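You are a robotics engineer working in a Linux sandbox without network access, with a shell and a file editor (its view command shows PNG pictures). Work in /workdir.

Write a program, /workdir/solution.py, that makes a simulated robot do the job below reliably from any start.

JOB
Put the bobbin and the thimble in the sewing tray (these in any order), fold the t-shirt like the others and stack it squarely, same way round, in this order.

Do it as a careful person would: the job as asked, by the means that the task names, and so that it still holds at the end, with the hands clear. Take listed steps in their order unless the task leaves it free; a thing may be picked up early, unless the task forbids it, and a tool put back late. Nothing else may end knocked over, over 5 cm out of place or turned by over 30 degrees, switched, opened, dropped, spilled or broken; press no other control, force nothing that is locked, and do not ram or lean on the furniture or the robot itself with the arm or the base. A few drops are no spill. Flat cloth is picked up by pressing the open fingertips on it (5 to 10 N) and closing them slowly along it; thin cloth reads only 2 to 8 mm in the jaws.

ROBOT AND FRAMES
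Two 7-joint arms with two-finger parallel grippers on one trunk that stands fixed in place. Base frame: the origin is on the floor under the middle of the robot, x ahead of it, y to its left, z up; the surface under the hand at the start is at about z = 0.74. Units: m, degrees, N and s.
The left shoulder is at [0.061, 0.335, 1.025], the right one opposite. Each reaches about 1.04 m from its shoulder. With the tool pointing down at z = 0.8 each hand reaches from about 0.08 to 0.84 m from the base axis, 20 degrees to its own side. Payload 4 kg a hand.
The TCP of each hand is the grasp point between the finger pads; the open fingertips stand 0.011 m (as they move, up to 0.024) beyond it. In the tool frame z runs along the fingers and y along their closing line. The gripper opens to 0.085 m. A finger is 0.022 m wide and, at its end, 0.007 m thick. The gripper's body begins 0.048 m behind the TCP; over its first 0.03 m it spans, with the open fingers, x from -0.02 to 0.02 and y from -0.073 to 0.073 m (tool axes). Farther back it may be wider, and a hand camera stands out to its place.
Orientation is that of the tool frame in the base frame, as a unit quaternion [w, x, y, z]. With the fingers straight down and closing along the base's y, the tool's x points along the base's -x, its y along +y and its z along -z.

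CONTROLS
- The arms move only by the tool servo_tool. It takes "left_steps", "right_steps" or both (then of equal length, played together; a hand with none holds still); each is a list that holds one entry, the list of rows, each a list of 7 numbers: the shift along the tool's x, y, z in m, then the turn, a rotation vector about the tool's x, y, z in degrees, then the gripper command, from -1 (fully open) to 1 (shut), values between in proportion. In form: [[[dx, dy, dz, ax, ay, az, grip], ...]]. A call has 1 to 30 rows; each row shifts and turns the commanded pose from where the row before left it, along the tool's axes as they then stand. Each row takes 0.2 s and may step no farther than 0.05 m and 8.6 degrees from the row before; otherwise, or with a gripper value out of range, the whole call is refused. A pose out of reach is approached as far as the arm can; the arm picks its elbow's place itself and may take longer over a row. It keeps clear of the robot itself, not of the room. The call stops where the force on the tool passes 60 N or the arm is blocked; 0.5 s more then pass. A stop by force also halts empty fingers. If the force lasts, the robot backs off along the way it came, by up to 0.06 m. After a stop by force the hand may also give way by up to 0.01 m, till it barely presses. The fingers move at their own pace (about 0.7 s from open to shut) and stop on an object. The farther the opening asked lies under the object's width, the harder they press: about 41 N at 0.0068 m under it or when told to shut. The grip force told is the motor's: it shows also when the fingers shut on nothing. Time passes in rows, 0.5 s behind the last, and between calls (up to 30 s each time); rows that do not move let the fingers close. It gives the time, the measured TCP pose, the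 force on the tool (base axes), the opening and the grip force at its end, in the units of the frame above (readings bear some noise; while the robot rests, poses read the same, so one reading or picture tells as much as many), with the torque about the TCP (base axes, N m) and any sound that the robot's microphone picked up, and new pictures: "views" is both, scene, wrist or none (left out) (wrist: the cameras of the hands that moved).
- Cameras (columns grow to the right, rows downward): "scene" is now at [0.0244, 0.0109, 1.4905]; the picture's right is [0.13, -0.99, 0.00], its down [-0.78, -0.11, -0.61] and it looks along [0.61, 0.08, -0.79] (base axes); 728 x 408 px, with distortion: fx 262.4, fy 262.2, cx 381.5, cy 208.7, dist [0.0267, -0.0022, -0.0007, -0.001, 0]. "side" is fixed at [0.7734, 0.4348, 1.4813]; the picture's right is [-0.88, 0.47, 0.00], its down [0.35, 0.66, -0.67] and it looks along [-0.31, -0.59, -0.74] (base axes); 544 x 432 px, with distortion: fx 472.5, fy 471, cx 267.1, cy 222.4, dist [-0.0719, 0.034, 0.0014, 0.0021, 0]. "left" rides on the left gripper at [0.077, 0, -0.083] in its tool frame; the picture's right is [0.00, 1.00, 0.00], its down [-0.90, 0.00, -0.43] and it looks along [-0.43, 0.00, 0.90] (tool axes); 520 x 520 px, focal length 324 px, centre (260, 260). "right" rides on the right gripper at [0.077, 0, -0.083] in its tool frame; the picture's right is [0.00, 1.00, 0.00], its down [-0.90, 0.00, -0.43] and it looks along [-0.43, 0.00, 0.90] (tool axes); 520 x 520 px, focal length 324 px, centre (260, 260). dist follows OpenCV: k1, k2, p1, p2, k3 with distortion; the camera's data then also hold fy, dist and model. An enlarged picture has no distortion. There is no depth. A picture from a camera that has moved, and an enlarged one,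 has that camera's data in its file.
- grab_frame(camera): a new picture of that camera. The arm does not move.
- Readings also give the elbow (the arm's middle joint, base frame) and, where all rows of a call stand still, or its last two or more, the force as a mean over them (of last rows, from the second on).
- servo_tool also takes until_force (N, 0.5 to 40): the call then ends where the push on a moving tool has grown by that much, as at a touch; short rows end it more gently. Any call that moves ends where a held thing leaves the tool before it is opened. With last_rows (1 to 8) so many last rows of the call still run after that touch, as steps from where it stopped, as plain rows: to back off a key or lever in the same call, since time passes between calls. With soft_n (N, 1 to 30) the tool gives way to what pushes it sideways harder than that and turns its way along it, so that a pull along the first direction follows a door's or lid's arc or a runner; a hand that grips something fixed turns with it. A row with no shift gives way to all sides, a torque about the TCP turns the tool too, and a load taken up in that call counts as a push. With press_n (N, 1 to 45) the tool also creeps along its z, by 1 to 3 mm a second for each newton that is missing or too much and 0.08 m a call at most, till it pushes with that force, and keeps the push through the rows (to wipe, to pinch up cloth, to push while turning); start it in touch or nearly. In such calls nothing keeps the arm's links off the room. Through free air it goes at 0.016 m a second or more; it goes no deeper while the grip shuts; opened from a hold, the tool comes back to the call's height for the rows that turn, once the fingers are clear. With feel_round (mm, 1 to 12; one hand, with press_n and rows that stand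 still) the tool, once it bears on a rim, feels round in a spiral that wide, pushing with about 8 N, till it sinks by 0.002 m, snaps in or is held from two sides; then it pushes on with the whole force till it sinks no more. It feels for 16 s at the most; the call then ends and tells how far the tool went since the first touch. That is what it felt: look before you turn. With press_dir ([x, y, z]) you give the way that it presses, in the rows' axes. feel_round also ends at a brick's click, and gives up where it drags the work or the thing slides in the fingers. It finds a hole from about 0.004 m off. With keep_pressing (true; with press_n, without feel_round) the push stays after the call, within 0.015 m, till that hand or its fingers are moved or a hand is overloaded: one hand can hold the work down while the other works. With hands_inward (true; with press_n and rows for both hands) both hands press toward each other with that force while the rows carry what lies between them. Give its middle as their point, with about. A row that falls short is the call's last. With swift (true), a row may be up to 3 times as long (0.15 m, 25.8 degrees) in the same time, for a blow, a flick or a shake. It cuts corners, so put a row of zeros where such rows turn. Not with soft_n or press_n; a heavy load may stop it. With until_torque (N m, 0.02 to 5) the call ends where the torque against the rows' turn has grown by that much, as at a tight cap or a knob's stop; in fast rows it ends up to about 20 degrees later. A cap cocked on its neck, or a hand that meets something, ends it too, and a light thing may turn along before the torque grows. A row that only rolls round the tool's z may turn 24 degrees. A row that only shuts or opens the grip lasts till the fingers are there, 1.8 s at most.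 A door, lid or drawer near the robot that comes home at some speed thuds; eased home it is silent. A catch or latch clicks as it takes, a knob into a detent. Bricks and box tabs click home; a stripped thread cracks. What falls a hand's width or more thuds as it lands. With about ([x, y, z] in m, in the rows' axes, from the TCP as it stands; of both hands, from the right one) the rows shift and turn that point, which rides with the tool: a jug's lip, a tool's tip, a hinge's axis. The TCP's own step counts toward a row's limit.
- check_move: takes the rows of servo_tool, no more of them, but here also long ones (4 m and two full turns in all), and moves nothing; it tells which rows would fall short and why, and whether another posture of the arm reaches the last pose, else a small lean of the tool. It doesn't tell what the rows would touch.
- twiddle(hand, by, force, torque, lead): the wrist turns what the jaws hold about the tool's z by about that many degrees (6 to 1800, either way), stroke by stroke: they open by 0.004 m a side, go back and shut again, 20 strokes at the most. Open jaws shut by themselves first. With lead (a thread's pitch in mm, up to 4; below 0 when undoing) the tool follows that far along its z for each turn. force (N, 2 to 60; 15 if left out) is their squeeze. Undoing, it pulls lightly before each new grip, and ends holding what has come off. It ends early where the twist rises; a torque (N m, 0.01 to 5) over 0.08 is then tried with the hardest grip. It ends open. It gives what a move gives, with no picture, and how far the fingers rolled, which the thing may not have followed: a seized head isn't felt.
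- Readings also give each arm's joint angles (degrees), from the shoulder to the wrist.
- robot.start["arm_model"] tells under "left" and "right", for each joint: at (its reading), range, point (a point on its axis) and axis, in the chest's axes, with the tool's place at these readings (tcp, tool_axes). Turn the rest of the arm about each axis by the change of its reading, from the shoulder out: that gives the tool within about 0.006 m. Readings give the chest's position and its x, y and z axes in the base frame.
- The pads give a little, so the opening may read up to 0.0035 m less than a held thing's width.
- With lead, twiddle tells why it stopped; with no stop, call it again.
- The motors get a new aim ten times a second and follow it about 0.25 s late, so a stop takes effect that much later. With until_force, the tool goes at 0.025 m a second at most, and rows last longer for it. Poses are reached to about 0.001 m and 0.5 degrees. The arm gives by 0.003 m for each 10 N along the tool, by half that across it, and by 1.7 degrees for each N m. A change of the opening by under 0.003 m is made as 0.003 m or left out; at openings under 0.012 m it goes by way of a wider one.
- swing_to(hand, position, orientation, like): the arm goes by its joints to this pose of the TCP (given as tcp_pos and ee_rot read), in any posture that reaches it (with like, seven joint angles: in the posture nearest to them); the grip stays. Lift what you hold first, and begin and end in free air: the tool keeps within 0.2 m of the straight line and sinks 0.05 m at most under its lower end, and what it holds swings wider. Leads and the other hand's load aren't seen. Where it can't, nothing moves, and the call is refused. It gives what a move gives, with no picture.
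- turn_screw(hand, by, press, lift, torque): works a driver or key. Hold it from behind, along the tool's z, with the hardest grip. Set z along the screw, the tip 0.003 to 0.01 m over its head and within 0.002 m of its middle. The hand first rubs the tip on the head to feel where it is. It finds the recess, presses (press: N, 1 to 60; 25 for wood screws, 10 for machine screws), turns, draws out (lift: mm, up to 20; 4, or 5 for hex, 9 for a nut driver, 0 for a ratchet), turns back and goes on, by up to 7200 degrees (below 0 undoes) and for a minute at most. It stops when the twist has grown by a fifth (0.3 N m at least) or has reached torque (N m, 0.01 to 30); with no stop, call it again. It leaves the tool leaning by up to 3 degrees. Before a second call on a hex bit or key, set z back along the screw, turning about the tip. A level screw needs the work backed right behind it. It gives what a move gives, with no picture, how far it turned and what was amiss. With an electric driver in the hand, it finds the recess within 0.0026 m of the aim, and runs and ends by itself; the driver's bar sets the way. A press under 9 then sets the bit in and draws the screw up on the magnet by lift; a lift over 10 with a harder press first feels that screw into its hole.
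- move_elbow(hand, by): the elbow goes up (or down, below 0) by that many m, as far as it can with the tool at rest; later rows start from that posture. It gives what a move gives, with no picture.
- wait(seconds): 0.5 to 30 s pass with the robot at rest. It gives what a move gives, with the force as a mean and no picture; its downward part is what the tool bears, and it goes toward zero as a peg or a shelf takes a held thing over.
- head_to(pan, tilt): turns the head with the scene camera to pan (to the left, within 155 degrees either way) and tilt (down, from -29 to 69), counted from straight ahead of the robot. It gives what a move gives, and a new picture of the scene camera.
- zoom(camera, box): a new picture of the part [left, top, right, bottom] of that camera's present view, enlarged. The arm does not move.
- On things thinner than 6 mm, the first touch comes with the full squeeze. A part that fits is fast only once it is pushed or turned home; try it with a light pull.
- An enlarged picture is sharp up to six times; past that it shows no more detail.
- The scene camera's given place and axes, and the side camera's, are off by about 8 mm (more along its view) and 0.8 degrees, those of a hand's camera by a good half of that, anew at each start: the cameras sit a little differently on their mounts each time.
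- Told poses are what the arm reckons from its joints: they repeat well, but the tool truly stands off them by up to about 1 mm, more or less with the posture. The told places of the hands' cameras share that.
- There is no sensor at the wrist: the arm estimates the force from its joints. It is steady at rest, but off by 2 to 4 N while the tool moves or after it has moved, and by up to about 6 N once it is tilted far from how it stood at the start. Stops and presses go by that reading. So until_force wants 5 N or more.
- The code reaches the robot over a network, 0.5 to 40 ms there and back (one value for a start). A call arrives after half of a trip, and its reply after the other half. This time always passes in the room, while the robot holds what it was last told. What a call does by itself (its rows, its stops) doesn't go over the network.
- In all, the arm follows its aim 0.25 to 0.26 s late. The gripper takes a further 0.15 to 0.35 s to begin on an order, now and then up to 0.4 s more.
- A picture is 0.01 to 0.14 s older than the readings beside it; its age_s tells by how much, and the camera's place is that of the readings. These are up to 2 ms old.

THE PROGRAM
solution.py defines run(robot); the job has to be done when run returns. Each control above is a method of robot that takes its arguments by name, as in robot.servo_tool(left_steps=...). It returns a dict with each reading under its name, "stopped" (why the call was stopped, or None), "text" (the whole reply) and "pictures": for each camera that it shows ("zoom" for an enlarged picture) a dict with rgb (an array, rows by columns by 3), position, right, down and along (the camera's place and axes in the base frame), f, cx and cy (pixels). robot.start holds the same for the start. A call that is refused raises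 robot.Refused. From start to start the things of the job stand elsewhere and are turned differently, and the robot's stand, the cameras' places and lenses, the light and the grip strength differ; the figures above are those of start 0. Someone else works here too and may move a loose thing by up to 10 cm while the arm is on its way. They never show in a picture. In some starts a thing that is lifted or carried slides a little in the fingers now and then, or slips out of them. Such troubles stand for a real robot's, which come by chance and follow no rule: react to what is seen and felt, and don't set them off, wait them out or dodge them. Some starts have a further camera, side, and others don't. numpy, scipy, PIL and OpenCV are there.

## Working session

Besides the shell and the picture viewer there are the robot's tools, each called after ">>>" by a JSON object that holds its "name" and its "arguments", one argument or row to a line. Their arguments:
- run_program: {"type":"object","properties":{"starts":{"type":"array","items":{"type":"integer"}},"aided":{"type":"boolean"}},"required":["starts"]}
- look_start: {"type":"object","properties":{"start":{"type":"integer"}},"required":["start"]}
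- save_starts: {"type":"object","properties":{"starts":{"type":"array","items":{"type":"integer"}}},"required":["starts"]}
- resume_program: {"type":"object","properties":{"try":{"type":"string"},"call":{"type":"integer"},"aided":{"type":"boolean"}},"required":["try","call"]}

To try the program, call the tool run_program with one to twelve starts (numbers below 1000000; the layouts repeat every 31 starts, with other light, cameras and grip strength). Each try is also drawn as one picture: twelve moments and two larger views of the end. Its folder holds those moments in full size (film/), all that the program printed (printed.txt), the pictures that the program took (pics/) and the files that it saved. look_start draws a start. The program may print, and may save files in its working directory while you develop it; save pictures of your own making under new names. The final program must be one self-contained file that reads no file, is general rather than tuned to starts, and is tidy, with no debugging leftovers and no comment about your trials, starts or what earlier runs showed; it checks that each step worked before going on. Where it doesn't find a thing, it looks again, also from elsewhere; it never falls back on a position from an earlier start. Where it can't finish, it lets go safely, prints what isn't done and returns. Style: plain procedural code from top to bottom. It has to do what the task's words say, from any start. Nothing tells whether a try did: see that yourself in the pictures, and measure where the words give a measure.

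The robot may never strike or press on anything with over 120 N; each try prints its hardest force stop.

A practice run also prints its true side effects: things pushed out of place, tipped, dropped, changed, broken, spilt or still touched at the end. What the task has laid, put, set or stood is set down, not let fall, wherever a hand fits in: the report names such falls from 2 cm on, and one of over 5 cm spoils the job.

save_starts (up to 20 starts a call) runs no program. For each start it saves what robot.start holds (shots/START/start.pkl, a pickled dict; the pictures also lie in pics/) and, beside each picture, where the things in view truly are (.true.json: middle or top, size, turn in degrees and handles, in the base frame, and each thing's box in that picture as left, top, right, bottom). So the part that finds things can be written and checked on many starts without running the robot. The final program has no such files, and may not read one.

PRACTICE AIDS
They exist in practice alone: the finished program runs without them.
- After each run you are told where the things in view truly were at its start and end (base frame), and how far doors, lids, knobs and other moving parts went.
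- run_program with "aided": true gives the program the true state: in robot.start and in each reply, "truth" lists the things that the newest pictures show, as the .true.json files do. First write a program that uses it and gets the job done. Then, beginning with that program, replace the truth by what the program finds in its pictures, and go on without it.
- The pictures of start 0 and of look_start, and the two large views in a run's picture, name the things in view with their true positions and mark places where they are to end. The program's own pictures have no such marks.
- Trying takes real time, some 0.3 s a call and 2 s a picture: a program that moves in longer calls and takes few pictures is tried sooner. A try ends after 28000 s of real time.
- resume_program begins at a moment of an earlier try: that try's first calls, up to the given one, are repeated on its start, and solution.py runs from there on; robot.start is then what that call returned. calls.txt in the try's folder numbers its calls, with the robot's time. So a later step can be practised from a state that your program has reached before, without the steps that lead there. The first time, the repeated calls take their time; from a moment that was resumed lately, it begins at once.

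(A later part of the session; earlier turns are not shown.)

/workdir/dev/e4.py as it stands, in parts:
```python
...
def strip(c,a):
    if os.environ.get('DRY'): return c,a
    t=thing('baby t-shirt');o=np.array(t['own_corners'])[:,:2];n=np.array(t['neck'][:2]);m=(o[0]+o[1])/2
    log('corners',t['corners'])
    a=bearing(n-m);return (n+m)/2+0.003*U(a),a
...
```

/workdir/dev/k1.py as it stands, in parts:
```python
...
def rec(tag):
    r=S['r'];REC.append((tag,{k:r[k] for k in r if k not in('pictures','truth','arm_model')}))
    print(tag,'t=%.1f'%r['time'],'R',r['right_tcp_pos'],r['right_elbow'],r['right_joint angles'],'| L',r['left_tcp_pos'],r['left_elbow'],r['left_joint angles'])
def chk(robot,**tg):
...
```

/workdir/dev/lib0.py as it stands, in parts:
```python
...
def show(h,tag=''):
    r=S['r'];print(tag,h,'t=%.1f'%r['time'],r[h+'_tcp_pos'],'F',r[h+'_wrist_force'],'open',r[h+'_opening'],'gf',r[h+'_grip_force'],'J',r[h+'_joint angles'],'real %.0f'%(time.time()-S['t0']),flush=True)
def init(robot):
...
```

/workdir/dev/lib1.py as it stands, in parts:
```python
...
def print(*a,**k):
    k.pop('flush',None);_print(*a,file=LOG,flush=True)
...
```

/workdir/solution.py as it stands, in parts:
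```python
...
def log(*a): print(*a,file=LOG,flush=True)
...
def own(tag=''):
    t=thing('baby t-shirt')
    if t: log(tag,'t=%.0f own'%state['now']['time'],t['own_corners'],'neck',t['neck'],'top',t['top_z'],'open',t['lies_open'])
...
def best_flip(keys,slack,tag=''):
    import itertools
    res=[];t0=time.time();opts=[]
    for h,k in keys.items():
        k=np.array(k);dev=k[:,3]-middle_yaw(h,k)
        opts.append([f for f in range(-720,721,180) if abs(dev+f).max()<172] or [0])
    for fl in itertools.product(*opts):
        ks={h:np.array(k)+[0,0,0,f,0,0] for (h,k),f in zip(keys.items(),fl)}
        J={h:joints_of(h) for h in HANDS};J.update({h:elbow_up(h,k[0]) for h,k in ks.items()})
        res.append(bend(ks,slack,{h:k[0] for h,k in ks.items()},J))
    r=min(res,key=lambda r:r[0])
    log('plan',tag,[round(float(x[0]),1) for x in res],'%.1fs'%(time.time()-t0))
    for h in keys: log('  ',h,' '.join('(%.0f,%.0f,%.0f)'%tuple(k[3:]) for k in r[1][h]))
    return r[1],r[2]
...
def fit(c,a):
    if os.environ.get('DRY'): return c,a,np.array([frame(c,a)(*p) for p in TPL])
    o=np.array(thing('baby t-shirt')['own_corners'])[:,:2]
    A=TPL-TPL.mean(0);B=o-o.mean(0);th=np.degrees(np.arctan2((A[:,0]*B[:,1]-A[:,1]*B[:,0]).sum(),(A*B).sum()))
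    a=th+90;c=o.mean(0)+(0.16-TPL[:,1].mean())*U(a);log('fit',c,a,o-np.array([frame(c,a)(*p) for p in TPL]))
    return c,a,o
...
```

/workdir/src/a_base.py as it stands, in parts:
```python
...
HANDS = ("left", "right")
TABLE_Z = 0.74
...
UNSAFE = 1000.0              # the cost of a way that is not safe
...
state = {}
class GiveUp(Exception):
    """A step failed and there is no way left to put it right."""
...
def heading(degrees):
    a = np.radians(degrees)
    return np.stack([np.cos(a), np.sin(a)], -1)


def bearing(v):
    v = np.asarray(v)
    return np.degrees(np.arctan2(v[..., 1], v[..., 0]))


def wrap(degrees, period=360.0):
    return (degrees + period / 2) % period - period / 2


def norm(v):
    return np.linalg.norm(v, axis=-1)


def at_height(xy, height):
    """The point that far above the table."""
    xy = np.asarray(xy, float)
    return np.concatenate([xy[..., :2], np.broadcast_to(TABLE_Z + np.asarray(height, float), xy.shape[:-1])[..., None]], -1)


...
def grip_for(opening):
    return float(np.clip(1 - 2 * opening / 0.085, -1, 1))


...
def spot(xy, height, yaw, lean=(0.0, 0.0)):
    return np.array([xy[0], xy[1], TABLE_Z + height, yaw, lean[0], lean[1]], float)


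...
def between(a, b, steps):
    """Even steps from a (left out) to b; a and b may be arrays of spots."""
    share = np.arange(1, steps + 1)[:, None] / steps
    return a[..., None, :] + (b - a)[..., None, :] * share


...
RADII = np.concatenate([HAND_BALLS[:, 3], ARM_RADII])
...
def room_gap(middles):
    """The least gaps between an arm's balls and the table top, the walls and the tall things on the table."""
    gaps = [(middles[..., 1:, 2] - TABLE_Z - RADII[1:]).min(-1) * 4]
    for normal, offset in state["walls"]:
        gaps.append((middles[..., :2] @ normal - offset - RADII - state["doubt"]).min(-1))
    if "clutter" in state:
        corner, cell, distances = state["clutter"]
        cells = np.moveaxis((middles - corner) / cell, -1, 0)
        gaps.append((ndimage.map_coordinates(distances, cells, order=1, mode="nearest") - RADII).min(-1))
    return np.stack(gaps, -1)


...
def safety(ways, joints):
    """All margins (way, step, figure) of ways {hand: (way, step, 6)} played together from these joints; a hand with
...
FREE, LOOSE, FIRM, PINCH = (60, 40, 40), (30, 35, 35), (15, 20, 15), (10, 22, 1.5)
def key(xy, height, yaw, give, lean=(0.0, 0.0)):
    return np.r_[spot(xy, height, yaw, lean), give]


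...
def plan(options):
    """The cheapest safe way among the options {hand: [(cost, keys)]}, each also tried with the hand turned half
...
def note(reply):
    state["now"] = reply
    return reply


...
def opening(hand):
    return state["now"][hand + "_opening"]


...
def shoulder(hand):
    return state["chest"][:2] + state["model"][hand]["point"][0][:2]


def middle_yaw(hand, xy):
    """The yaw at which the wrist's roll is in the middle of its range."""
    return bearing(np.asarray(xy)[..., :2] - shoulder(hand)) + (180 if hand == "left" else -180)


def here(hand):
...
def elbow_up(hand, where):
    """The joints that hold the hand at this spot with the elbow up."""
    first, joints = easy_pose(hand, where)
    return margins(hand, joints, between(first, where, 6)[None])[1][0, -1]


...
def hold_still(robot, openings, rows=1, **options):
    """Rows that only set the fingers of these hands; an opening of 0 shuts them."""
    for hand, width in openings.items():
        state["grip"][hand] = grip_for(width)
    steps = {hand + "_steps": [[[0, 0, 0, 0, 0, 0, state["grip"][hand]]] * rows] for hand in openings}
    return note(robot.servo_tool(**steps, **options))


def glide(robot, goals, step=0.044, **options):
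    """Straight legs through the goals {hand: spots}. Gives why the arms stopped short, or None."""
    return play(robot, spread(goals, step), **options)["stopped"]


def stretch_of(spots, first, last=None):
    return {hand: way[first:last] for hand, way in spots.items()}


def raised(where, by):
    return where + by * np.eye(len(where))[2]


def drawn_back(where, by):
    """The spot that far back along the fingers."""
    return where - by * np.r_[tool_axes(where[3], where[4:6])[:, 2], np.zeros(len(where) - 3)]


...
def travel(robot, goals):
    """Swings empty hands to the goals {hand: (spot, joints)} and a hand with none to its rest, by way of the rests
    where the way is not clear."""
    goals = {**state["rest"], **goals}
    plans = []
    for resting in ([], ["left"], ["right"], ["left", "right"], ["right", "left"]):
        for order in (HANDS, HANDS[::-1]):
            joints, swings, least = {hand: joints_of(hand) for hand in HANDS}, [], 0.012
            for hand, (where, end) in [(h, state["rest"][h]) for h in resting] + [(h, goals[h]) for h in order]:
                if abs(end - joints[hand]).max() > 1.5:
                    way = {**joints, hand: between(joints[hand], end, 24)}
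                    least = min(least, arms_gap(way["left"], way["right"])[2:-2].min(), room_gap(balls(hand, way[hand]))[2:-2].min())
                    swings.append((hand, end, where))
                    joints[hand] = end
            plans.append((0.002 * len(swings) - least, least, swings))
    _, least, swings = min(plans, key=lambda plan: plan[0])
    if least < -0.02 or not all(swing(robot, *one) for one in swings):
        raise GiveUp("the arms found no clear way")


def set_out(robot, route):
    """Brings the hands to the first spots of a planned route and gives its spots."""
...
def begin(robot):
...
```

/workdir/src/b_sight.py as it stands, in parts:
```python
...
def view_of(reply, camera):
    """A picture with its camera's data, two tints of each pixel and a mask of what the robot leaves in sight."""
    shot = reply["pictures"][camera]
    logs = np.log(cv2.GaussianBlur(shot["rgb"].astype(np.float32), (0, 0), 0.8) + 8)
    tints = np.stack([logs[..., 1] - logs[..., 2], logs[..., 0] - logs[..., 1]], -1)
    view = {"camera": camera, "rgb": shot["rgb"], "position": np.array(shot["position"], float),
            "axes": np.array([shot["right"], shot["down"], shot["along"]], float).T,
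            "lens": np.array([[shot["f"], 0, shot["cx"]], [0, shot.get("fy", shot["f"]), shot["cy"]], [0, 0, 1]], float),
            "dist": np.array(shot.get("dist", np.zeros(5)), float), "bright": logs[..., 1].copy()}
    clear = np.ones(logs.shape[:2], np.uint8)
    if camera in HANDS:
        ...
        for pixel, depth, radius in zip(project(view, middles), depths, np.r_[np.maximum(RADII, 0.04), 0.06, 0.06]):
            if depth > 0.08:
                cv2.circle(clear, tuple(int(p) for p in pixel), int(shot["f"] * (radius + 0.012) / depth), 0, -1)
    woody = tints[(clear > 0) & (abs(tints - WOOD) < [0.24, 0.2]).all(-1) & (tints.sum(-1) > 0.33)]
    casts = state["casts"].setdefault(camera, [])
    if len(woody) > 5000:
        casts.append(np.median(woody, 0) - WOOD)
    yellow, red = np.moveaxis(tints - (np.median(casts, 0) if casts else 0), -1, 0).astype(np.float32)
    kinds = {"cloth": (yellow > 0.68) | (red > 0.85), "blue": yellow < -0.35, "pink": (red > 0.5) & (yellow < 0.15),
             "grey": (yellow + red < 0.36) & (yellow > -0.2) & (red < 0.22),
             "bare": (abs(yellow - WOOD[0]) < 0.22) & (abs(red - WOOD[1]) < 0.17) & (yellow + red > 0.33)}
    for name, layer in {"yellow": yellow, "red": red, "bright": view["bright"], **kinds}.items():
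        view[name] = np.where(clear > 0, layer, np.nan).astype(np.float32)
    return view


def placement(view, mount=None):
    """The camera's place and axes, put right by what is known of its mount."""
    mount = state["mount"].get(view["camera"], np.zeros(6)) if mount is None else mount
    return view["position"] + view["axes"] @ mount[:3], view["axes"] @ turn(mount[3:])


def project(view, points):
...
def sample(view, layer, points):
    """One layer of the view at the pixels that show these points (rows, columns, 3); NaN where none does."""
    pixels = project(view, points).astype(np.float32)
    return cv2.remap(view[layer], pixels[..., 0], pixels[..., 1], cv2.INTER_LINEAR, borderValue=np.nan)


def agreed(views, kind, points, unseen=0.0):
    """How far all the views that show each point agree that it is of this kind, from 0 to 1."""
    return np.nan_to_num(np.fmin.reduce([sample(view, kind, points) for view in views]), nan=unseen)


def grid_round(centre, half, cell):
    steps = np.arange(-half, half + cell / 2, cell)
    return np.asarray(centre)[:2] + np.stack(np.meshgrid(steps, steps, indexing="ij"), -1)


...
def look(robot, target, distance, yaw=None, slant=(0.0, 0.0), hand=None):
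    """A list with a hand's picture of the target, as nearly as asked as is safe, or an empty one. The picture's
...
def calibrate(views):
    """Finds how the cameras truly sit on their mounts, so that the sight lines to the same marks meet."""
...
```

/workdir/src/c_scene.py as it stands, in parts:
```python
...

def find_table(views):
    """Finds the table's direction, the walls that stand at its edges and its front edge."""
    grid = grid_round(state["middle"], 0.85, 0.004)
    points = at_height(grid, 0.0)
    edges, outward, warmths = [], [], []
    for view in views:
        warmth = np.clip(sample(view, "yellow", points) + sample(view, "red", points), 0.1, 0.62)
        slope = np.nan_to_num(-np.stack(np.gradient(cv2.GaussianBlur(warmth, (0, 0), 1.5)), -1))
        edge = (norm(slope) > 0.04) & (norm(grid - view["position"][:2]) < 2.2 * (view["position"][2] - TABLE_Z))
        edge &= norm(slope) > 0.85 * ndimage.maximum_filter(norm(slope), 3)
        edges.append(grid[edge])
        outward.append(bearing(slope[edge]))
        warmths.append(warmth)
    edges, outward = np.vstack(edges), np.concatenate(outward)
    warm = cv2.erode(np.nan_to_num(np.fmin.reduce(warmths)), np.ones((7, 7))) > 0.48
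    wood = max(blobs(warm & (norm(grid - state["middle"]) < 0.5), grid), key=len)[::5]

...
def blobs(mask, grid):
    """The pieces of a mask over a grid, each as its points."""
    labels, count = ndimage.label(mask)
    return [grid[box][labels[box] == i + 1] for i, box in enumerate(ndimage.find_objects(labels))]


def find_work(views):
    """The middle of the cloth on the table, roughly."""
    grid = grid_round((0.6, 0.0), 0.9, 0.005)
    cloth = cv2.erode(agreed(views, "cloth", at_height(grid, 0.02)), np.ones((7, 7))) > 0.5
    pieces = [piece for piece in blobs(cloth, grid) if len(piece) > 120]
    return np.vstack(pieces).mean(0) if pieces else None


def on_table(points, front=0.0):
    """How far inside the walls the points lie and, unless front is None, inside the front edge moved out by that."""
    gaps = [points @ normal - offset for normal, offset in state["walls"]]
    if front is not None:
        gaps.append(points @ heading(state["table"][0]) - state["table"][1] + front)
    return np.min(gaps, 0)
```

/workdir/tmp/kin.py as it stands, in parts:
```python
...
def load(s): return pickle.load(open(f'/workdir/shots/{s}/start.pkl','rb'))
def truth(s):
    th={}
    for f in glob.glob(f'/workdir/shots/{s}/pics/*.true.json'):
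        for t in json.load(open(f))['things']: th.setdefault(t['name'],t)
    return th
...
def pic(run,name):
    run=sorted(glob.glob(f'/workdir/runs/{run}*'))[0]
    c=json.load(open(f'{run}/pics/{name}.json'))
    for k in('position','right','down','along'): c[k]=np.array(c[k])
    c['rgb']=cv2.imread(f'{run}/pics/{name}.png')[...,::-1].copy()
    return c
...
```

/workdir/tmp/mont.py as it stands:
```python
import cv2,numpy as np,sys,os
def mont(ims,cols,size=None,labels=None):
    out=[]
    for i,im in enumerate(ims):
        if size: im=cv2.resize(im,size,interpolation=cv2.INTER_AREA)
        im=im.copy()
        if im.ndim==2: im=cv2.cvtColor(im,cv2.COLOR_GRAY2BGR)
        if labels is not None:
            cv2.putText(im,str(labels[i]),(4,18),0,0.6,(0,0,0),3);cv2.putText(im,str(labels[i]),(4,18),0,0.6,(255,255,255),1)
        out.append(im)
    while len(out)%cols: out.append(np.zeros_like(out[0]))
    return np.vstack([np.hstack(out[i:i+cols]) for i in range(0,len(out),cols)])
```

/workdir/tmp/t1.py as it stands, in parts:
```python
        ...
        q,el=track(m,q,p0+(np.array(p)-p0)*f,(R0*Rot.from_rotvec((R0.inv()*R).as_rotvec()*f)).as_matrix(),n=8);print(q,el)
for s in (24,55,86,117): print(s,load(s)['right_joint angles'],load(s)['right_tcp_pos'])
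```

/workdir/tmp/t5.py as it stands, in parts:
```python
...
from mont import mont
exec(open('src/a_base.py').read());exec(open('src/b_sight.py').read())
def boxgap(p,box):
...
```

```bash
cd /workdir && python3 - <<'E'
s=open('src/b_sight.py').read()
s=s.replace('"cloth": (yellow > 0.68) | (red > 0.85)','"cloth": yellow > 0.68')
s=s.replace('''    for name, layer in {"yellow"''','''    kinds["metal"] = kinds.pop("grey") & (view["bright"] > np.median(view["bright"][kinds["bare"] | kinds["cloth"]]) - 0.6)
    low = (kinds["bare"] | kinds["cloth"] | kinds["blue"] | kinds["pink"]).astype(np.uint8)
    kinds["low"] = cv2.erode(cv2.morphologyEx(low, cv2.MORPH_CLOSE, np.ones((4, 4))), np.ones((7, 7)))
    for name, layer in {"yellow"''')
open('src/b_sight.py','w').write(s)
s=open('src/a_base.py').read()
s=s.replace('if least < -0.02 or','if least < -0.04 or')
s=s.replace('''        cells = np.moveaxis((middles - corner) / cell, -1, 0)
        gaps.append((ndimage.map_coordinates(distances, cells, order=1, mode="nearest") - RADII).min(-1))''','''        cells = np.moveaxis((middles[..., 1:, :] - corner) / cell, -1, 0)
        gaps.append((ndimage.map_coordinates(distances, cells, order=1, mode="nearest") - RADII[1:]).min(-1) * 2)''')
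open('src/a_base.py','w').write(s)
E
cat >> src/c_scene.py <<'E'


# A "box" is a rectangle on the table: its middle, the direction of its length, and its length and width.

def box_gap(points, box):
    """How far the points lie outside the box; below 0 inside it."""
    centre, angle, size = box
    beyond = abs((points - centre) @ np.array([heading(angle), heading(angle + 90)]).T) - np.asarray(size) / 2
    return norm(np.maximum(beyond, 0)) + np.minimum(beyond.max(-1), 0)


def find_tray(views, near, within):
    """The box of the tray's rim, or None."""
    grid = grid_round(near, within, 0.002)
    blue = ndimage.binary_closing(agreed(views, "blue", at_height(grid, TRAY_HEIGHT)) > 0.5, iterations=2)
    pieces = [piece for piece in blobs(ndimage.binary_fill_holes(blue), grid) if 2000 < len(piece) < 5000]
    if not pieces:
        return None
    centre, size, angle = cv2.minAreaRect(min(pieces, key=lambda piece: norm(piece.mean(0) - near)).astype(np.float32))
    return np.array(centre), angle + 90 * (size[1] > size[0]), np.sort(size)[::-1]


def find_pile(views, near, within):
    """The box of the top shirt of the pile, lengthwise toward its collar, or None."""
    grid = grid_round(near, within, 0.002)
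    inside = ndimage.binary_fill_holes(agreed(views, "cloth", at_height(grid, PILE_HEIGHT)) > 0.5)
    prints = [piece for piece in blobs(inside & (agreed(views, "pink", at_height(grid, PILE_HEIGHT)) > 0.5), grid) if len(piece) > 150]
    if not prints:
        return None
    centre = min(prints, key=lambda piece: norm(piece.mean(0) - near)).mean(0)
    out, across = np.arange(0.06, 0.125, 0.001), np.arange(-0.06, 0.061, 0.003)

    def border(angle):
        """How sharply the cloth ends in that direction, and where."""
        points = centre + out[:, None, None] * heading(angle) + across[:, None] * heading(angle + 90)
        share = agreed(views, "cloth", at_height(points, PILE_HEIGHT - 0.008)).mean(1)
        drop = -np.gradient(ndimage.gaussian_filter1d(share, 2.0))
        return drop.max(), out[drop.argmax()]

    for _ in range(2):
        borders = np.array([border(angle) for angle in range(360)]).reshape(4, 90, 2)
        angle = int(ndimage.gaussian_filter1d(borders[..., 0].sum(0), 2.0, mode="wrap").argmax())
        reaches = borders[:, angle, 1]
        centre = centre + reaches @ heading(angle + np.arange(0, 360, 90)) / 2
    sizes = reaches + np.roll(reaches, 2)
    seams = []
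    for side, size in enumerate(sizes):
        way = angle + 90 * side
        points = centre + np.arange(size / 2 - 0.04, size / 2 - 0.012, 0.001)[:, None, None] * heading(way) \
            + np.arange(-0.04, 0.04, 0.001)[:, None] * heading(way + 90)
        shades = [sample(view, "bright", at_height(points, PILE_HEIGHT)) for view in views]
        seams.append(np.mean([np.std(cv2.GaussianBlur(shade, (0, 0), 1.2) - cv2.GaussianBlur(shade, (0, 0), 6))
                              for shade in shades if np.isfinite(shade).all()] or [0.0]))
    side = int(np.argmax(np.array(seams) * sizes ** 2))
    trace("pile", centre, angle + 90 * side, sizes, np.array(seams) * 100)  #D
    return centre, wrap(angle + 90.0 * side), np.array([sizes[side], sizes[side - 1]])


def map_clutter(views):
    """Maps what else stands on the table: a thing can only be where no picture shows the table through it."""
    cell = 0.01
    grid = grid_round(state["middle"], 0.8, cell)
    solid, heights = on_table(grid) > 0.025, np.zeros(grid.shape[:2])
    for level in np.arange(0.0, 0.32, cell):
        solid &= np.nan_to_num(np.fmax.reduce([sample(view, "low", at_height(grid, level)) for view in views])) < 0.5
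        if level == 0:
            labels = ndimage.label(ndimage.binary_dilation(solid))[0]
            solid &= np.bincount(labels[solid], minlength=labels.max() + 1)[labels] > 20
        heights[solid] = level + cell
    state["heights"] = grid, heights
    mark_obstacles()


def mark_obstacles():
    """Turns the clutter, the tray and the pile into distances for the arms to keep."""
    grid, heights = state["heights"]
    cell = grid[1, 0, 0] - grid[0, 0, 0]
    heights = np.maximum.reduce([heights, TRAY_HEIGHT * (box_gap(grid, state["tray"]) < 0), PILE_HEIGHT * (box_gap(grid, state["pile"]) < 0)])
    empty = np.arange(0.0, 0.6, cell) >= heights[..., None]
    distances = ndimage.distance_transform_edt(empty) - ndimage.distance_transform_edt(~empty) - np.where(empty, 0.3, -0.7)
    state["clutter"] = at_height(grid[0, 0], 0.0), cell, distances * cell


def clutter_gap(points):
    """How far the points on the table lie from the clutter."""
    grid, heights = state["heights"]
    cell = grid[1, 0, 0] - grid[0, 0, 0]
    distances = ndimage.distance_transform_edt(heights == 0) * cell - cell / 2
    return ndimage.map_coordinates(distances, np.moveaxis((points - grid[0, 0]) / cell, -1, 0), order=1, mode="nearest")


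def choose_rests():
    """Gives each hand a place to wait, near the robot and away from the work."""
    state["rest"] = {}
    for hand, side in zip(HANDS, (1, -1)):
        options = []
        for outward, height in itertools.product((20, 5, -10, -25, -40), (0.28, 0.34)):
            place = shoulder(hand) + 0.34 * heading(state["table"][0] + side * outward)
            where = spot(place, height, middle_yaw(hand, place))
            joints = elbow_up(hand, where)
            options.append((min(safety({hand: where[None, None]}, {hand: joints})[0].min(), 1.5), where, joints))
        state["rest"][hand] = max(options, key=lambda option: option[0])[1:]


def survey(robot):
    """Looks the table over with all cameras. Finds its edges, the tray, the pile and the clutter; gives the views."""
    views = [view_of(robot.start, camera) for camera in ("scene",) + HANDS]
    for pan in (0, -35, 35, -70, 70, None):
        state["middle"] = find_work(views)
        if state["middle"] is not None:
            break
        if pan is None:
            raise GiveUp("no shirts are to be seen")
        views.append(view_of(note(robot.head_to(pan=pan, tilt=50)), "scene"))
    find_table(views)
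    choose_rests()
    middle, (angle, front) = state["middle"], state["table"]
    state["eye"] = eye = min(HANDS, key=lambda hand: norm(middle - shoulder(hand)))
    other = HANDS[1 - HANDS.index(eye)]
    ahead = heading(angle)
    roomy = max((heading(angle + 90), heading(angle - 90)), key=lambda way: on_table(middle + 0.5 * way))
    edge = middle - ahead * (middle @ ahead - front)
    far, views = [view for view in views if view["camera"] == "scene"], []
    for hand, depth, aside, distance, turned, slant in (
            (other, 0.2, 0.38, 0.42, 0, 0), (other, 0.42, 0.38, 0.42, 0, 15), (other, 0.27, 0.25, 0.38, 75, 0),
            (eye, 0.17, 0.0, 0.42, 0, 0), (eye, 0.42, 0.0, 0.42, 0, 15), (eye, 0.25, 0.17, 0.4, 80, 0), (eye, 0.28, -0.05, 0.34, -60, 5)):
        views += look(robot, edge + depth * ahead + aside * roomy, distance, angle + turned, slant * ahead, hand)
        if aside == 0 and depth < 0.2:
            far.append(view_of(robot.grab_frame(camera="scene") | {k: state["now"][k] for k in ("left_joint angles", "right_joint angles")}, "scene"))
    calibrate(views)
    find_table(views)
    state["doubt"] = 0.005
    state["tray"], state["pile"] = find_tray(views, middle, 0.7), find_pile(views, middle, 0.4)
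    for name, finder in (("tray", find_tray), ("pile", find_pile)):
        rough = state[name] or finder(far, middle, 0.7)
        if rough and not state[name]:
            state[name] = finder(look(robot, rough[0], 0.35) or far, rough[0], 0.2)
        if not state[name]:
            raise GiveUp("the %s is not to be found" % name)
    map_clutter(views + far)
    choose_rests()
    trace_survey(views + far)  #D
    return views
E
python3 - <<'E'
s=open('/workdir/src/c_scene.py').read()
s=s.replace('''def find_table(views):''','''TRAY_HEIGHT = 0.028
PILE_HEIGHT = 0.04


def find_table(views):''',1)
open('/workdir/src/c_scene.py','w').write(s)
E
cat > src/d_parts.py <<'E'


# ---------------------------------------------------------------- the bobbin and the thimble

# Each part's kind of pixel, the level at which its patch lies, its radius, and the fingertips' height for the grip.
PARTS = {"bobbin": ("pink", 0.026, 0.015, 0.011), "thimble": ("metal", 0.02, 0.01, 0.005)}


def find_part(views, name, near, within):
    """Where the part stands, or None."""
    kind, level, radius, _ = PARTS[name]
    cell = 0.001 if within < 0.2 else 0.002
    grid = grid_round(near, within, cell)
    off = norm(grid_round((0, 0), 0.03, cell))
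    disc, ring = (off < 0.8 * radius).astype(np.float32), ((off > radius + 0.008) & (off < radius + 0.015)).astype(np.float32)
    table = (on_table(grid) > 0).astype(np.float32)
    scores, patches = [], []
    for view in views:
        patch = sample(view, kind, at_height(grid, level))
        seen = cv2.filter2D(np.isfinite(patch).astype(np.float32), -1, disc / disc.sum()) > 0.8
        patches.append(np.nan_to_num(patch))
        score = cv2.filter2D(patches[-1], -1, disc / disc.sum()) - 2 * cv2.filter2D(patches[-1] * table, -1, ring / ring.sum())
        scores.append(np.where(seen, score, np.nan))
    score = np.nansum(scores, 0) / (np.isfinite(scores).sum(0) + 0.3)
    score[(on_table(grid) < 0.003) | (clutter_gap(grid) < 0.02) | (box_gap(grid, state["pile"]) < 0)] = 0
    trace("part", name, score.max(), grid[np.unravel_index(score.argmax(), score.shape)])  #D
    if score.max() < 0.2:
        return None
    place = grid[np.unravel_index(score.argmax(), score.shape)]
    for _ in range(3):
        weights = np.sum(patches, 0) * (norm(grid - place) < radius + 0.009)
        place = np.average(grid.reshape(-1, 2), 0, weights.ravel())
    return place


def search_part(robot, name, near):
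    """Looks for the part round the given place, from farther and farther off."""
    depth, length = heading(state["table"][0]), heading(state["table"][0] + 90)
    for aside, distance in ((0 * depth, 0.33), (-0.12 * depth, 0.42), (0.2 * length, 0.42), (-0.2 * length, 0.42), (0.2 * depth, 0.42)):
        hand = min(HANDS, key=lambda h: norm(near + aside - shoulder(h)))
        views = look(robot, near + aside, distance, hand=hand)
        place = find_part(views, name, near + aside, 0.35) if views else None
        if place is not None:
            return place
    return None


def finger_room(views, place, radius):
    """For each yaw in steps of 15 degrees, the share of the ground under the open fingers that is not bare table."""
    yaws = np.arange(0, 180, 15)
    out = np.arange(radius + 0.012, 0.055, 0.003)
    feet = np.array([(a, b) for a in np.r_[out, -out] for b in np.arange(-0.014, 0.015, 0.004)])
    points = place + feet[:, :1] * heading(yaws + 90)[:, None] + feet[:, 1:] * heading(yaws)[:, None]
    busy = sum(agreed(views, kind, at_height(points, 0.015)) for kind in ("cloth", "blue", "pink", "metal"))
    return dict(zip(yaws, busy.mean(1)))


def plan_part(name, place, slot, views):
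    """A way that takes the part at its place and sets it down at the slot in the tray."""
    radius, low = PARTS[name][2:]
    room, routes = finger_room(views, place, radius), []
    across = state["tray"][1]
    for hand in sorted(HANDS, key=lambda h: max(norm(place - shoulder(h)), norm(slot - shoulder(h)))):
        options = []
        for yaw in sorted(room, key=lambda y: 30 * room[y] + abs(wrap(y - middle_yaw(hand, place), 180)) / 90)[:2]:
            end = yaw + wrap(across - yaw, 180)
            upright = (8, 8, 3)
            options.append((30 * room[yaw], [
                key(place, 0.14, yaw, FIRM), key(place, 0.06, yaw, upright), key(place, low, yaw, upright),
                key(place, low + 0.042, yaw, upright), key(slot, low + 0.042, end, upright),
                key(slot, low + 0.002, end, upright), key(slot, 0.13, end, FIRM)]))
        routes.append(plan({hand: options}))
        if routes[-1][0] < 6:
            break
    return min(routes, key=lambda route: route[0])


def pick_and_place(robot, name, place, slot, views):
    """One try at putting the part into the tray. Gives where to look for the part next."""
    radius = PARTS[name][2]
    spots = set_out(robot, plan_part(name, place, slot, views))
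    (hand, way), = spots.items()
    state["grip"][hand] = grip_for(0.085)
    for _ in range(3):
        glide(robot, {hand: way[1:2]}, views="wrist")
        seen = find_part([view_of(state["now"], hand)], name, place, 0.04) if hand in state["now"]["pictures"] else None
        trace("hover", name, hand, place, seen)  #D
        if seen is None or norm(seen - place) > 0.02:
            glide(robot, {hand: way[:1]})
            return place
        shift, place = seen - place, seen
        way[:4, :2] += shift
        if norm(shift) < 0.005:
            break
    hold_still(robot, {hand: 2 * radius + 0.026})
    if not glide(robot, {hand: way[1:3]}, 0.02):
        hold_still(robot, {hand: 0})
    held = 1.4 * radius < opening(hand) < 2 * radius + 0.012
    trace("grip", name, opening(hand), held)  #D
    if held and not glide(robot, {hand: way[3:5]}, 0.03) and opening(hand) > radius:
        glide(robot, {hand: way[5:6]}, 0.005, until_force=6)
        trace("set", here(hand), state["now"]["stopped"])  #D
    place = here(hand)[:2]
    hold_still(robot, {hand: 2 * radius + 0.016})
    glide(robot, {hand: [raised(here(hand), 0.11)]})
    return place


def put_parts_in_tray(robot, views):
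    """Puts both parts into the tray and sees that they are there. Gives the names of those that are not."""
    places = {name: find_part(views, name, state["middle"], 0.6) for name in PARTS}
    left_out = []
    for name in PARTS:
        place = places[name]
        if place is None:
            place = search_part(robot, name, (state["middle"] + state["tray"][0]) / 2)
        for _ in range(7):
            if place is None or box_gap(place, state["tray"]) < -0.008:
                break
            centre, angle, size = state["tray"]
            slots = [centre + side * size[0] * 0.21 * heading(angle) for side in (1, -1)]
            inside = [p for other, p in places.items() if other != name and p is not None and box_gap(p, state["tray"]) < 0]
            slot = max(slots, key=lambda s: norm(s - inside[0]) if inside else -norm(s - place))
            near = pick_and_place(robot, name, place, slot, views)
            hand = min(HANDS, key=lambda h: norm(near - shoulder(h)))
            seen = look(robot, near, 0.3, hand=hand) if box_gap(near, state["tray"]) < 0 else look(robot, near, 0.36, hand=hand)
            place = find_part(seen, name, near, 0.19) if seen else None
            if place is None:
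                place = search_part(robot, name, near)
        places[name] = place
        if place is None or box_gap(place, state["tray"]) > -0.008:
            left_out.append(name)
    return left_out
E
cat > src/e_shirt.py <<'E'


# ---------------------------------------------------------------- seeing the shirt

# The flat shirt's outline in shirt coordinates: across from its middle line, and up from its hem.
HALF_SHIRT = np.array([(0.119, 0), (0.119, 0.205), (0.153, 0.187), (0.2, 0.243), (0.118, 0.295), (0.046, 0.32), (0.02, 0.31)])
SHIRT = np.vstack([HALF_SHIRT, HALF_SHIRT[::-1] * [-1, 1]])
HEM_CORNER, SLEEVE_TIP = HALF_SHIRT[0], HALF_SHIRT[3]
SHIRT_MIDDLE = np.array([0, 0.16])

# A "lie" tells how the shirt lies: where the middle of its hem is, and the direction of its collar.


def placed(points, origin, angle):
    """Shirt coordinates on the table."""
    points = np.asarray(points, float)
    return origin + points[..., :1] * heading(angle - 90) + points[..., 1:2] * heading(angle)


def unplaced(points, origin, angle):
    return (points - origin) @ np.array([heading(angle - 90), heading(angle)]).T


def along_edges(polygon, gap=0.003):
    ends = np.roll(polygon, -1, 0)
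    return np.vstack([between(a, b, max(int(norm(b - a) / gap), 1)) for a, b in zip(polygon, ends)])


def shirt_outline(views, near, level, on_pile=False):
    """The outline of the largest piece of cloth near that place, anticlockwise in steps of 1 mm, or None."""
    grid = grid_round(near, 0.33, 0.001)
    cloth = agreed(views, "cloth", at_height(grid, level)) > 0.5 if views else np.zeros(grid.shape[:2], bool)
    cloth &= on_table(grid, 0.05) > 0
    if not on_pile:
        hidden = True
        for view in views:
            eye = placement(view)[0]
            above = eye[2] - TABLE_Z
            gaps = [box_gap(eye[:2] + (grid - eye[:2]) * (above - h) / (above - level), state["pile"]) for h in (0.005, PILE_HEIGHT)]
            hidden &= (np.minimum(*gaps) < 0.006) | np.isnan(sample(view, "cloth", at_height(grid, level)))
        cloth &= ~hidden
    cloth = cv2.morphologyEx(cloth.astype(np.uint8), cv2.MORPH_OPEN, np.ones((4, 4) if on_pile else (5, 5)))
    outlines = [o for o in cv2.findContours(cloth, cv2.RETR_EXTERNAL, cv2.CHAIN_APPROX_NONE)[0] if cv2.contourArea(o) > 5000]
    if not outlines:
        return None
    columns, rows = max(outlines, key=cv2.contourArea)[:, 0].T
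    points = ndimage.gaussian_filter1d(grid[rows, columns], 1.2, axis=0, mode="wrap")
    if cv2.contourArea(points.astype(np.float32), oriented=True) < 0:
        points = points[::-1]
    run = np.r_[0, np.cumsum(norm(np.diff(points, axis=0)))]
    return np.stack([np.interp(np.arange(0, run[-1], 0.001), run, values) for values in points.T], -1)


def see_shirt(robot, near, angle, distance, level, on_pile=False):
    """Looks at the shirt from both sides of that direction, and from elsewhere if need be. Gives outline and views."""
    for wider in (0.0, 0.1, 0.2):
        views = []
        for side in (-1, 1):
            way = side * heading(angle + 450 * wider)
            views += look(robot, near + (0.03 + wider) * way, distance, angle, -12 * way)
        outline = shirt_outline(views, near, level, on_pile)
        if outline is not None:
            return outline, views
    raise GiveUp("the shirt is not to be seen")


def fit_shape(shape, outline, lie=None):
    """Lays the shape's points on the outline, from the given lie or else from all round. Gives the lie and how far
    each point is from the outline."""
    tree, fits = cKDTree(outline), []
    starts = [lie] if lie else [(outline.mean(0) - placed(shape.mean(0), 0, a), a) for a in np.arange(0.0, 360.0, 30.0)]
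    for origin, angle in starts:
        for _ in range(40):
            points = placed(shape, origin, angle)
            misses, nearest = tree.query(points)
            weights = 1 / (1 + (misses / (2 * np.median(misses) + 0.001)) ** 2)
            a, b = np.average(points, 0, weights), np.average(outline[nearest], 0, weights)
            p, q = points - a, outline[nearest] - b
            change = np.degrees(np.arctan2(weights @ (p[:, 0] * q[:, 1] - p[:, 1] * q[:, 0]), weights @ (p * q).sum(1)))
            origin, angle = placed(origin - a, b, change + 90), angle + change
        fits.append((misses.mean() + cKDTree(points).query(outline[::3])[0].mean(), (origin, wrap(angle)), misses))
    return min(fits, key=lambda fit: fit[0])[1:]


def corners_of(outline, span=18):
    """The outline's outward corners, sharpest first: how far it turns there, its tip and its two edges' directions."""
    back, ahead = np.roll(outline, span, 0) - outline, np.roll(outline, -span, 0) - outline
    turns = wrap(bearing(ahead) - bearing(-back))
    peaks = np.nonzero((turns == ndimage.maximum_filter1d(turns, 2 * span, mode="wrap")) & (turns > 35))[0]
    corners = []
    for i in peaks[np.argsort(-turns[peaks])]:
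        edges = [bearing(outline[(i + way * (span + 4)) % len(outline)] - outline[(i + way * 4) % len(outline)]) for way in (-1, 1)]
        corners.append((turns[i], outline[i], edges))
    return corners


# A "bite" is a place to pinch an edge: the middle between the open fingers, the direction out of the cloth, and the
# opening. The outer finger comes down just beside the cloth.

def bite_at(outline, point, outward, width, deeper=0.0):
    local = unplaced(outline, point, outward)
    near = (abs(local[:, 0]) < 0.005) & (abs(local[:, 1]) < 0.035)
    edge = local[near, 1][np.argsort(abs(local[near, 1]))[:10]].mean() if near.any() else 0.0
    return point + (edge + 0.003 - deeper - width / 2) * heading(outward), outward, width


def corner_bites(outline, corner, width, inset=0.011):
    """The bites on the two edges of a corner."""
    _, tip, edges = corner
    return [bite_at(outline, tip + inset * heading(edge), edge + way, width) for edge, way in zip(edges, (90, -90))]


# ---------------------------------------------------------------- holding cloth

HOLDING = 0.0012             # the least opening of fingers that have cloth between them


def pinch(robot, hand, where, bite, force=7):
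    """Presses the open fingers on the cloth and shuts them; after a miss, again a little farther in."""
    _, outward, width = bite
    for attempt in range(3):
        if attempt:
            width, where = width + 0.005, where - np.r_[0.005 * heading(outward), 0, 0, 0, 0]
            hold_still(robot, {hand: width})
            glide(robot, {hand: [raised(here(hand), 0.015), raised(where, 0.015), where]}, 0.02)
        hold_still(robot, {hand: width}, 2, press_n=force + 2 * attempt)
        hold_still(robot, {hand: 0}, press_n=force + 2 * attempt)
        trace("pinch", hand, here(hand), opening(hand), state["now"][hand + "_grip_force"])  #D
        if opening(hand) >= HOLDING:
            return True
    return False


def taking_keys(bite, first, away, height):
    """The four keys by which one of two hands comes to its bite: the first hand pinches at key 1, the second at
    key 3, and each keeps off in the direction away meanwhile."""
    place, outward, _ = bite
    yaw, aside = outward + 90, place + 0.05 * away
    if first:
        return [key(place, 0.11, yaw, LOOSE), key(place, height, yaw, PINCH),
                key(place, height + 0.006, yaw, LOOSE), key(place, height + 0.006, yaw, LOOSE)]
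    return [key(aside, 0.14, yaw, FREE), key(aside, 0.12, yaw, FREE), key(place, 0.06, yaw, LOOSE), key(place, height, yaw, PINCH)]


def take_cloth(robot, route, bites, force=7):
    """Sets out on a route that begins with the taking keys, and pinches. Gives its spots, or None after a miss."""
    spots = set_out(robot, route)
    for hand in spots:
        state["grip"][hand] = grip_for(bites[hand][route[3][hand]][2])
    for hand, (first, last) in zip(spots, ((1, 2), (2, 4))):
        where = spots[hand][last - 1]
        lean = norm(where[4:])
        where[:3] += np.r_[0.007 * where[4:] / max(lean, 15), 0.011 * np.sin(np.radians(lean))]
        legs = {h: np.insert(way, -1, raised(way[-1], 0.03 * (h == hand)), 0) for h, way in stretch_of(spots, first, last).items()}
        if glide(robot, legs) or not pinch(robot, hand, where, bites[hand][route[3][hand]], force):
            let_go(robot, spots)
            return None
    return spots


def carry(robot, goals, step=0.03):
    """Moves hands that hold cloth; tells whether all still do at the end."""
    stopped = glide(robot, goals, step)
    trace("carry", stopped, [opening(hand) for hand in goals])  #D
    return not stopped and all(opening(hand) > HOLDING / 2 for hand in goals)


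def let_go(robot, hands, onward=None):
    """Opens the fingers a little and leaves by the given spots, or else straight up."""
    hold_still(robot, {hand: 0.02 for hand in hands})
    glide(robot, onward or {hand: [raised(here(hand), max(TABLE_Z + 0.1 - here(hand)[2], 0.02))] for hand in hands}, 0.025)


def leaving_keys(last, aside=(0.0, 0.0)):
    """Back along the fingers, then up."""
    back = drawn_back(last, 0.025)
    return [back, np.r_[back[:2] + aside, TABLE_Z + 0.14, back[3:6], FREE]]


# ---------------------------------------------------------------- laying the shirt flat

GRIPS = np.array([(-0.187, 0.238), (-0.108, 0.011)])      # where a sleeve and the hem below it are held
HANG = 0.385                 # height of the hands from which the shirt just reaches the table


def choose_lies():
    """Lies that have room for the flat shirt within good reach, the best first."""
    angle = state["table"][0]
    centres = grid_round(state["middle"], 0.45, 0.01).reshape(-1, 2)
    centres = centres[on_table(centres) > 0.15]
    rim, fits = along_edges(SHIRT, 0.015) - SHIRT_MIDDLE, []
    for a in angle + np.arange(55.0, 136.0, 5.0):
        points = placed(rim, centres[:, None], a)
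        room = np.minimum.reduce([on_table(points, 0.015), on_table(points, None) - 0.04, clutter_gap(points),
                                  box_gap(points, state["tray"]), box_gap(points, state["pile"])]).min(1)
        start = placed(GRIPS - SHIRT_MIDDLE, centres[:, None], a) + (HANG + 0.04) * heading(a - 90 + T("phi", 10))
        swept = np.minimum.reduce([on_table(start, None) - 0.04, clutter_gap(start) - 0.05, box_gap(start, state["pile"])]).min(1)
        far = [norm(placed(point - SHIRT_MIDDLE, centres, a) - shoulder(hand)) for hand, point in zip(HANDS, (SLEEVE_TIP, HEM_CORNER))]
        cost = 150 * np.maximum(0.015 - room, 0) + 40 * np.maximum(0.03 - room, 0) + 300 * np.maximum(-room, 0) - 60 * np.minimum(swept, 0)
        cost += sum((np.maximum(reach - 0.7, 0) / 0.15) ** 2 for reach in far) + ((a - angle - 100) / 50) ** 2
        best = cost.argmin()
        fits.append((cost[best], centres[best] - 0.16 * heading(a), a, room[best], swept[best]))
    fits.sort(key=lambda fit: fit[0])
    trace("lies", fits[0])  #D
    return [fit[1:3] for fit in fits[:4]]


def lay_flat(robot, outline, corners, lie):
    """Takes the shirt by two corners {hand: corner}, lets it hang out and lays it down toward the robot."""
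    tips = np.array([corners[hand][1] for hand in HANDS])
    line, middle = bearing(tips[0] - tips[1]), tips.mean(0)
    ends = placed(GRIPS, *lie)
    turned = wrap(bearing(ends[0] - ends[1]) - line)
    far = heading(lie[1] - 90 + T("phi", 10))
    lower = (ends @ far - (ends @ far).min()) * T("tilt", 1.0)
    drag = T("drag", 0.05)
    options, bites = {}, {}
    for i, (hand, side) in enumerate(zip(HANDS, (1, -1))):
        bites[hand] = sorted(corner_bites(outline, corners[hand], 0.024), key=lambda bite: abs(wrap(bite[1] - line, 180)))[:1]
        keys = taking_keys(bites[hand][0], i == 0, side * heading(line), 0.004)
        yaw, top = keys[0][3], HANG - lower[i]
        apart = side * norm(ends[0] - ends[1]) / 2
        keys += [key(middle + 0.95 * apart * heading(line + turned / 2) - 0.04 * far, 0.19, yaw + turned / 2, LOOSE),
                 key(middle + ends[i] - ends.mean(0), top + 0.03, yaw + turned, FREE),
                 key(ends[i] + (top + drag) * far, top + 0.02, yaw + turned, FREE),
                 key(ends[i] + (top + drag * 0.6) * far, top, yaw + turned, FREE)]
        keys += [key(ends[i] + (max(h - lower[i], 0) + drag * 0.6 * h / HANG) * far, 0.008 + max(h - lower[i], 0), yaw + turned, give)
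                 for h, give in ((0.2, LOOSE), (max(lower.max(), 0.03), LOOSE), (0, FIRM))]
        options[hand] = [(0, keys + leaving_keys(keys[-1]))]
    route = plan(options)
    trace_route("lay", route)  #D
    if route[0] >= UNSAFE:
        return False
    spots = take_cloth(robot, route, bites)
    if spots is None:
        return True
    if carry(robot, stretch_of(spots, 4, 7), 0.04):
        hold_still(robot, {hand: 0 for hand in HANDS}, 3)
        trace_side("hang", lie)  #D
        if carry(robot, stretch_of(spots, 7, 11), 0.026):
            let_go(robot, HANDS, stretch_of(spots, 11))
            return True
    glide(robot, stretch_of(spots, 10, 11), 0.03)
    let_go(robot, HANDS)
    return True


def spread_shirt(robot):
    """Gets the shirt to lie flat on its front. Gives its lie and outline."""
    lies = choose_lies()
    near = state["heap"]
    outline, views = see_shirt(robot, near, state["table"][0] + 90, 0.3, 0.003)
    for attempt in range(4):
        corners = corners_of(outline)
        pairs = [(a, b) for a, b in itertools.permutations(corners[:5], 2)
                 if (a[1] - b[1]) @ heading(state["table"][0] + 90) > 0 and norm(a[1] - b[1]) > 0.12]
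        if not pairs:
            raise GiveUp("the shirt shows no corners to take it by")
        pair = max(pairs, key=lambda pair: pair[0][0] + pair[1][0] - 300 * (pair[0][1] + pair[1][1]) @ heading(state["table"][0]))
        trace_top("heap", views, outline, [c[1] for c in pair], [c[0] for c in corners])  #D
        for lie in lies:
            if lay_flat(robot, outline, dict(zip(HANDS, pair)), lie):
                break
        else:
            raise GiveUp("the shirt is out of the arms' safe reach")
        outline, views = see_shirt(robot, placed(SHIRT_MIDDLE, *lie), lie[1], 0.42, 0.003)
        lie, misses = fit_shape(along_edges(SHIRT), outline)
        trace_top("flat", views, outline, placed(along_edges(SHIRT), *lie), (lie, misses.mean(), misses.max()))  #D
        if misses.mean() < 0.012:
            return lie, outline
        raise GiveUp("not flat")  #D
    raise GiveUp("the shirt would not lie flat")


# ---------------------------------------------------------------- folding

def fold_side(robot, lie, outline, side, layers):
    """Folds one side of the shirt, with its sleeve, onto the back."""
    inward = -side * heading(lie[1] - 90)
    corners = corners_of(outline)
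    holds = {"sleeve": (SLEEVE_TIP, T("sum_s", 0.168), 0.01 + layers), "hem": (HEM_CORNER, T("sum_h", 0.145), 0.008)}
    order = list(holds) if heading(lie[1]) @ heading(state["table"][0] + 90) > 0 else list(holds)[::-1]
    options, bites = {}, {}
    for hand, name in zip(HANDS, order):
        point, mirror, low = holds[name]
        flat = placed(point * [side, 1], *lie)
        corner = min(corners, key=lambda c: norm(c[1] - flat) - 0.0002 * c[0])
        if norm(corner[1] - flat) > 0.06:
            return False
        bites[hand], options[hand] = corner_bites(outline, corner, T("w", 0.028), T("inset", 0.013)), []
        for bite in bites[hand]:
            start = bite[0] + flat - corner[1]
            across, up = unplaced(start, *lie)
            end = placed((side * mirror - across, up), *lie)
            keys = taking_keys(bite, hand == "left", heading(lie[1]) * (1 if name == "sleeve" else -1), 0.004)
            yaw, top, lean = keys[0][3], T("hk", 0.3) * norm(end - start) / 2 + 0.012, -T("lean", 45) * inward
            keys += [key(start, 0.016, yaw, LOOSE), key(start + (end - start) * 0.5, top + 0.004, yaw, LOOSE, 0.4 * lean),
                     key(start + (end - start) * 0.85, top * 0.6 + low, yaw, LOOSE, 0.8 * lean), key(end, low, yaw, FIRM, lean)]
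            hinge = abs(heading(bite[1]) @ inward)
            options[hand].append((T("pin_" + name, 3) * (1 - hinge), keys + leaving_keys(keys[-1])))
    route = plan(options)
    trace_route("side", route, bites)  #D
    spots = take_cloth(robot, route, bites)
    if spots is None:
        return False
    done = carry(robot, stretch_of(spots, 4, 8), 0.02)
    let_go(robot, HANDS, stretch_of(spots, 8) if done else None)
    return done


def widths_of(outline, lie, rows):
    """Where the cloth ends on either side, at these distances up from the hem."""
    local = unplaced(outline, *lie)
    bands = [local[abs(local[:, 1] - row) < 0.005, 0] for row in rows]
    return np.array([(band.min(), band.max()) if len(band) else (0.0, 0.0) for band in bands])


def fold_sides(robot, lie, outline):
    """Folds the flat shirt to a strip. Gives its lie and outline."""
    rim = along_edges(SHIRT)
    for side, layers in ((-1, 0.0), (1, 0.007)):
        fold_side(robot, lie, outline, side, layers)
        outline, views = see_shirt(robot, placed(SHIRT_MIDDLE, *lie), lie[1], 0.4, 0.006)
        rim = rim[side * rim[:, 0] < 0.055]
        lie, misses = fit_shape(rim, outline, lie)
        widths = widths_of(outline, lie, np.arange(0.02, 0.3, 0.045))
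        trace_top("side%d" % side, views, outline, placed(rim, *lie), (lie, misses.mean(), widths.T))  #D
    return lie, outline


def stack(robot, lie, outline):
    """Takes the strip by its shoulders and lays it on the pile: hem first, toward the robot, and back over itself."""
    rows = np.arange(0.12, 0.29, 0.01)
    middle = np.polyfit(rows, widths_of(outline, lie, rows).mean(1), 1)
    lie = placed((middle[1], 0), *lie), lie[1] - np.degrees(middle[0])
    centre, angle, size = state["pile"]
    turned = wrap(angle - lie[1] - 180)
    half, length = T("half", 0.056), 0.295
    options, bites = {}, {}
    for hand, side in zip(HANDS, (1, -1)):
        bite = bite_at(outline, placed((side * half, 0.315), *lie), lie[1] - side * T("splay", 0), T("w2", 0.034), T("deeper", 0.0))
        bites[hand] = [bite]
        keys = taking_keys(bite, hand == "left", side * heading(lie[1] - 90), 0.012)
        yaw, apart = keys[0][3], side * half
        above = placed((0, 0.14), *lie)
        first = centre + T("land", 0.055) * heading(angle)

        def on_pile(along, height, give, lean=0.0):
            return key(centre + along * heading(angle) + apart * heading(angle + 90), PILE_HEIGHT + height, yaw + turned, give, -lean * heading(angle))

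        keys += [key(bite[0] - 0.06 * heading(lie[1]), 0.14, yaw, LOOSE), key(above + apart * heading(lie[1] - 90), length + 0.02, yaw, FREE)]
        keys += [key(above + (first - above) * share + apart * heading(lie[1] - 90 + turned * share), length + 0.075, yaw + turned * share, FREE)
                 for share in (0.33, 0.66)]
        land, end = T("land", 0.055), T("end", 0.068)
        keys += [on_pile(land + 0.012, length + 0.025, FREE), on_pile(land - 0.005, length - 0.015, FREE),
                 on_pile(-0.08, length - land - 0.08, LOOSE), on_pile(0.01, T("arch", 0.105), LOOSE, 15), on_pile(end, 0.028, FIRM, 30)]
        keys += [on_pile(end + T("comb", 0.012), 0.04, LOOSE, 20), on_pile(end, 0.12, FREE)]
        options[hand] = [(0, keys)]
    route = plan(options)
    trace_route("stack", route, bites)  #D
    spots = take_cloth(robot, route, bites, T("force", 8))
    if spots is None:
        return False
    done = carry(robot, stretch_of(spots, 4, 9))
    hold_still(robot, {hand: 0 for hand in HANDS}, 3)
    trace_side("held", None)  #D
    done = done and carry(robot, stretch_of(spots, 9, 13), 0.02)
    let_go(robot, HANDS, stretch_of(spots, 13) if done else None)
    return done
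E
cat > src/f_run.py <<'E'


# ---------------------------------------------------------------- the job

def run(robot):
    begin(robot)
    trace_begin(robot)  #D
    try:
        views = survey(robot)
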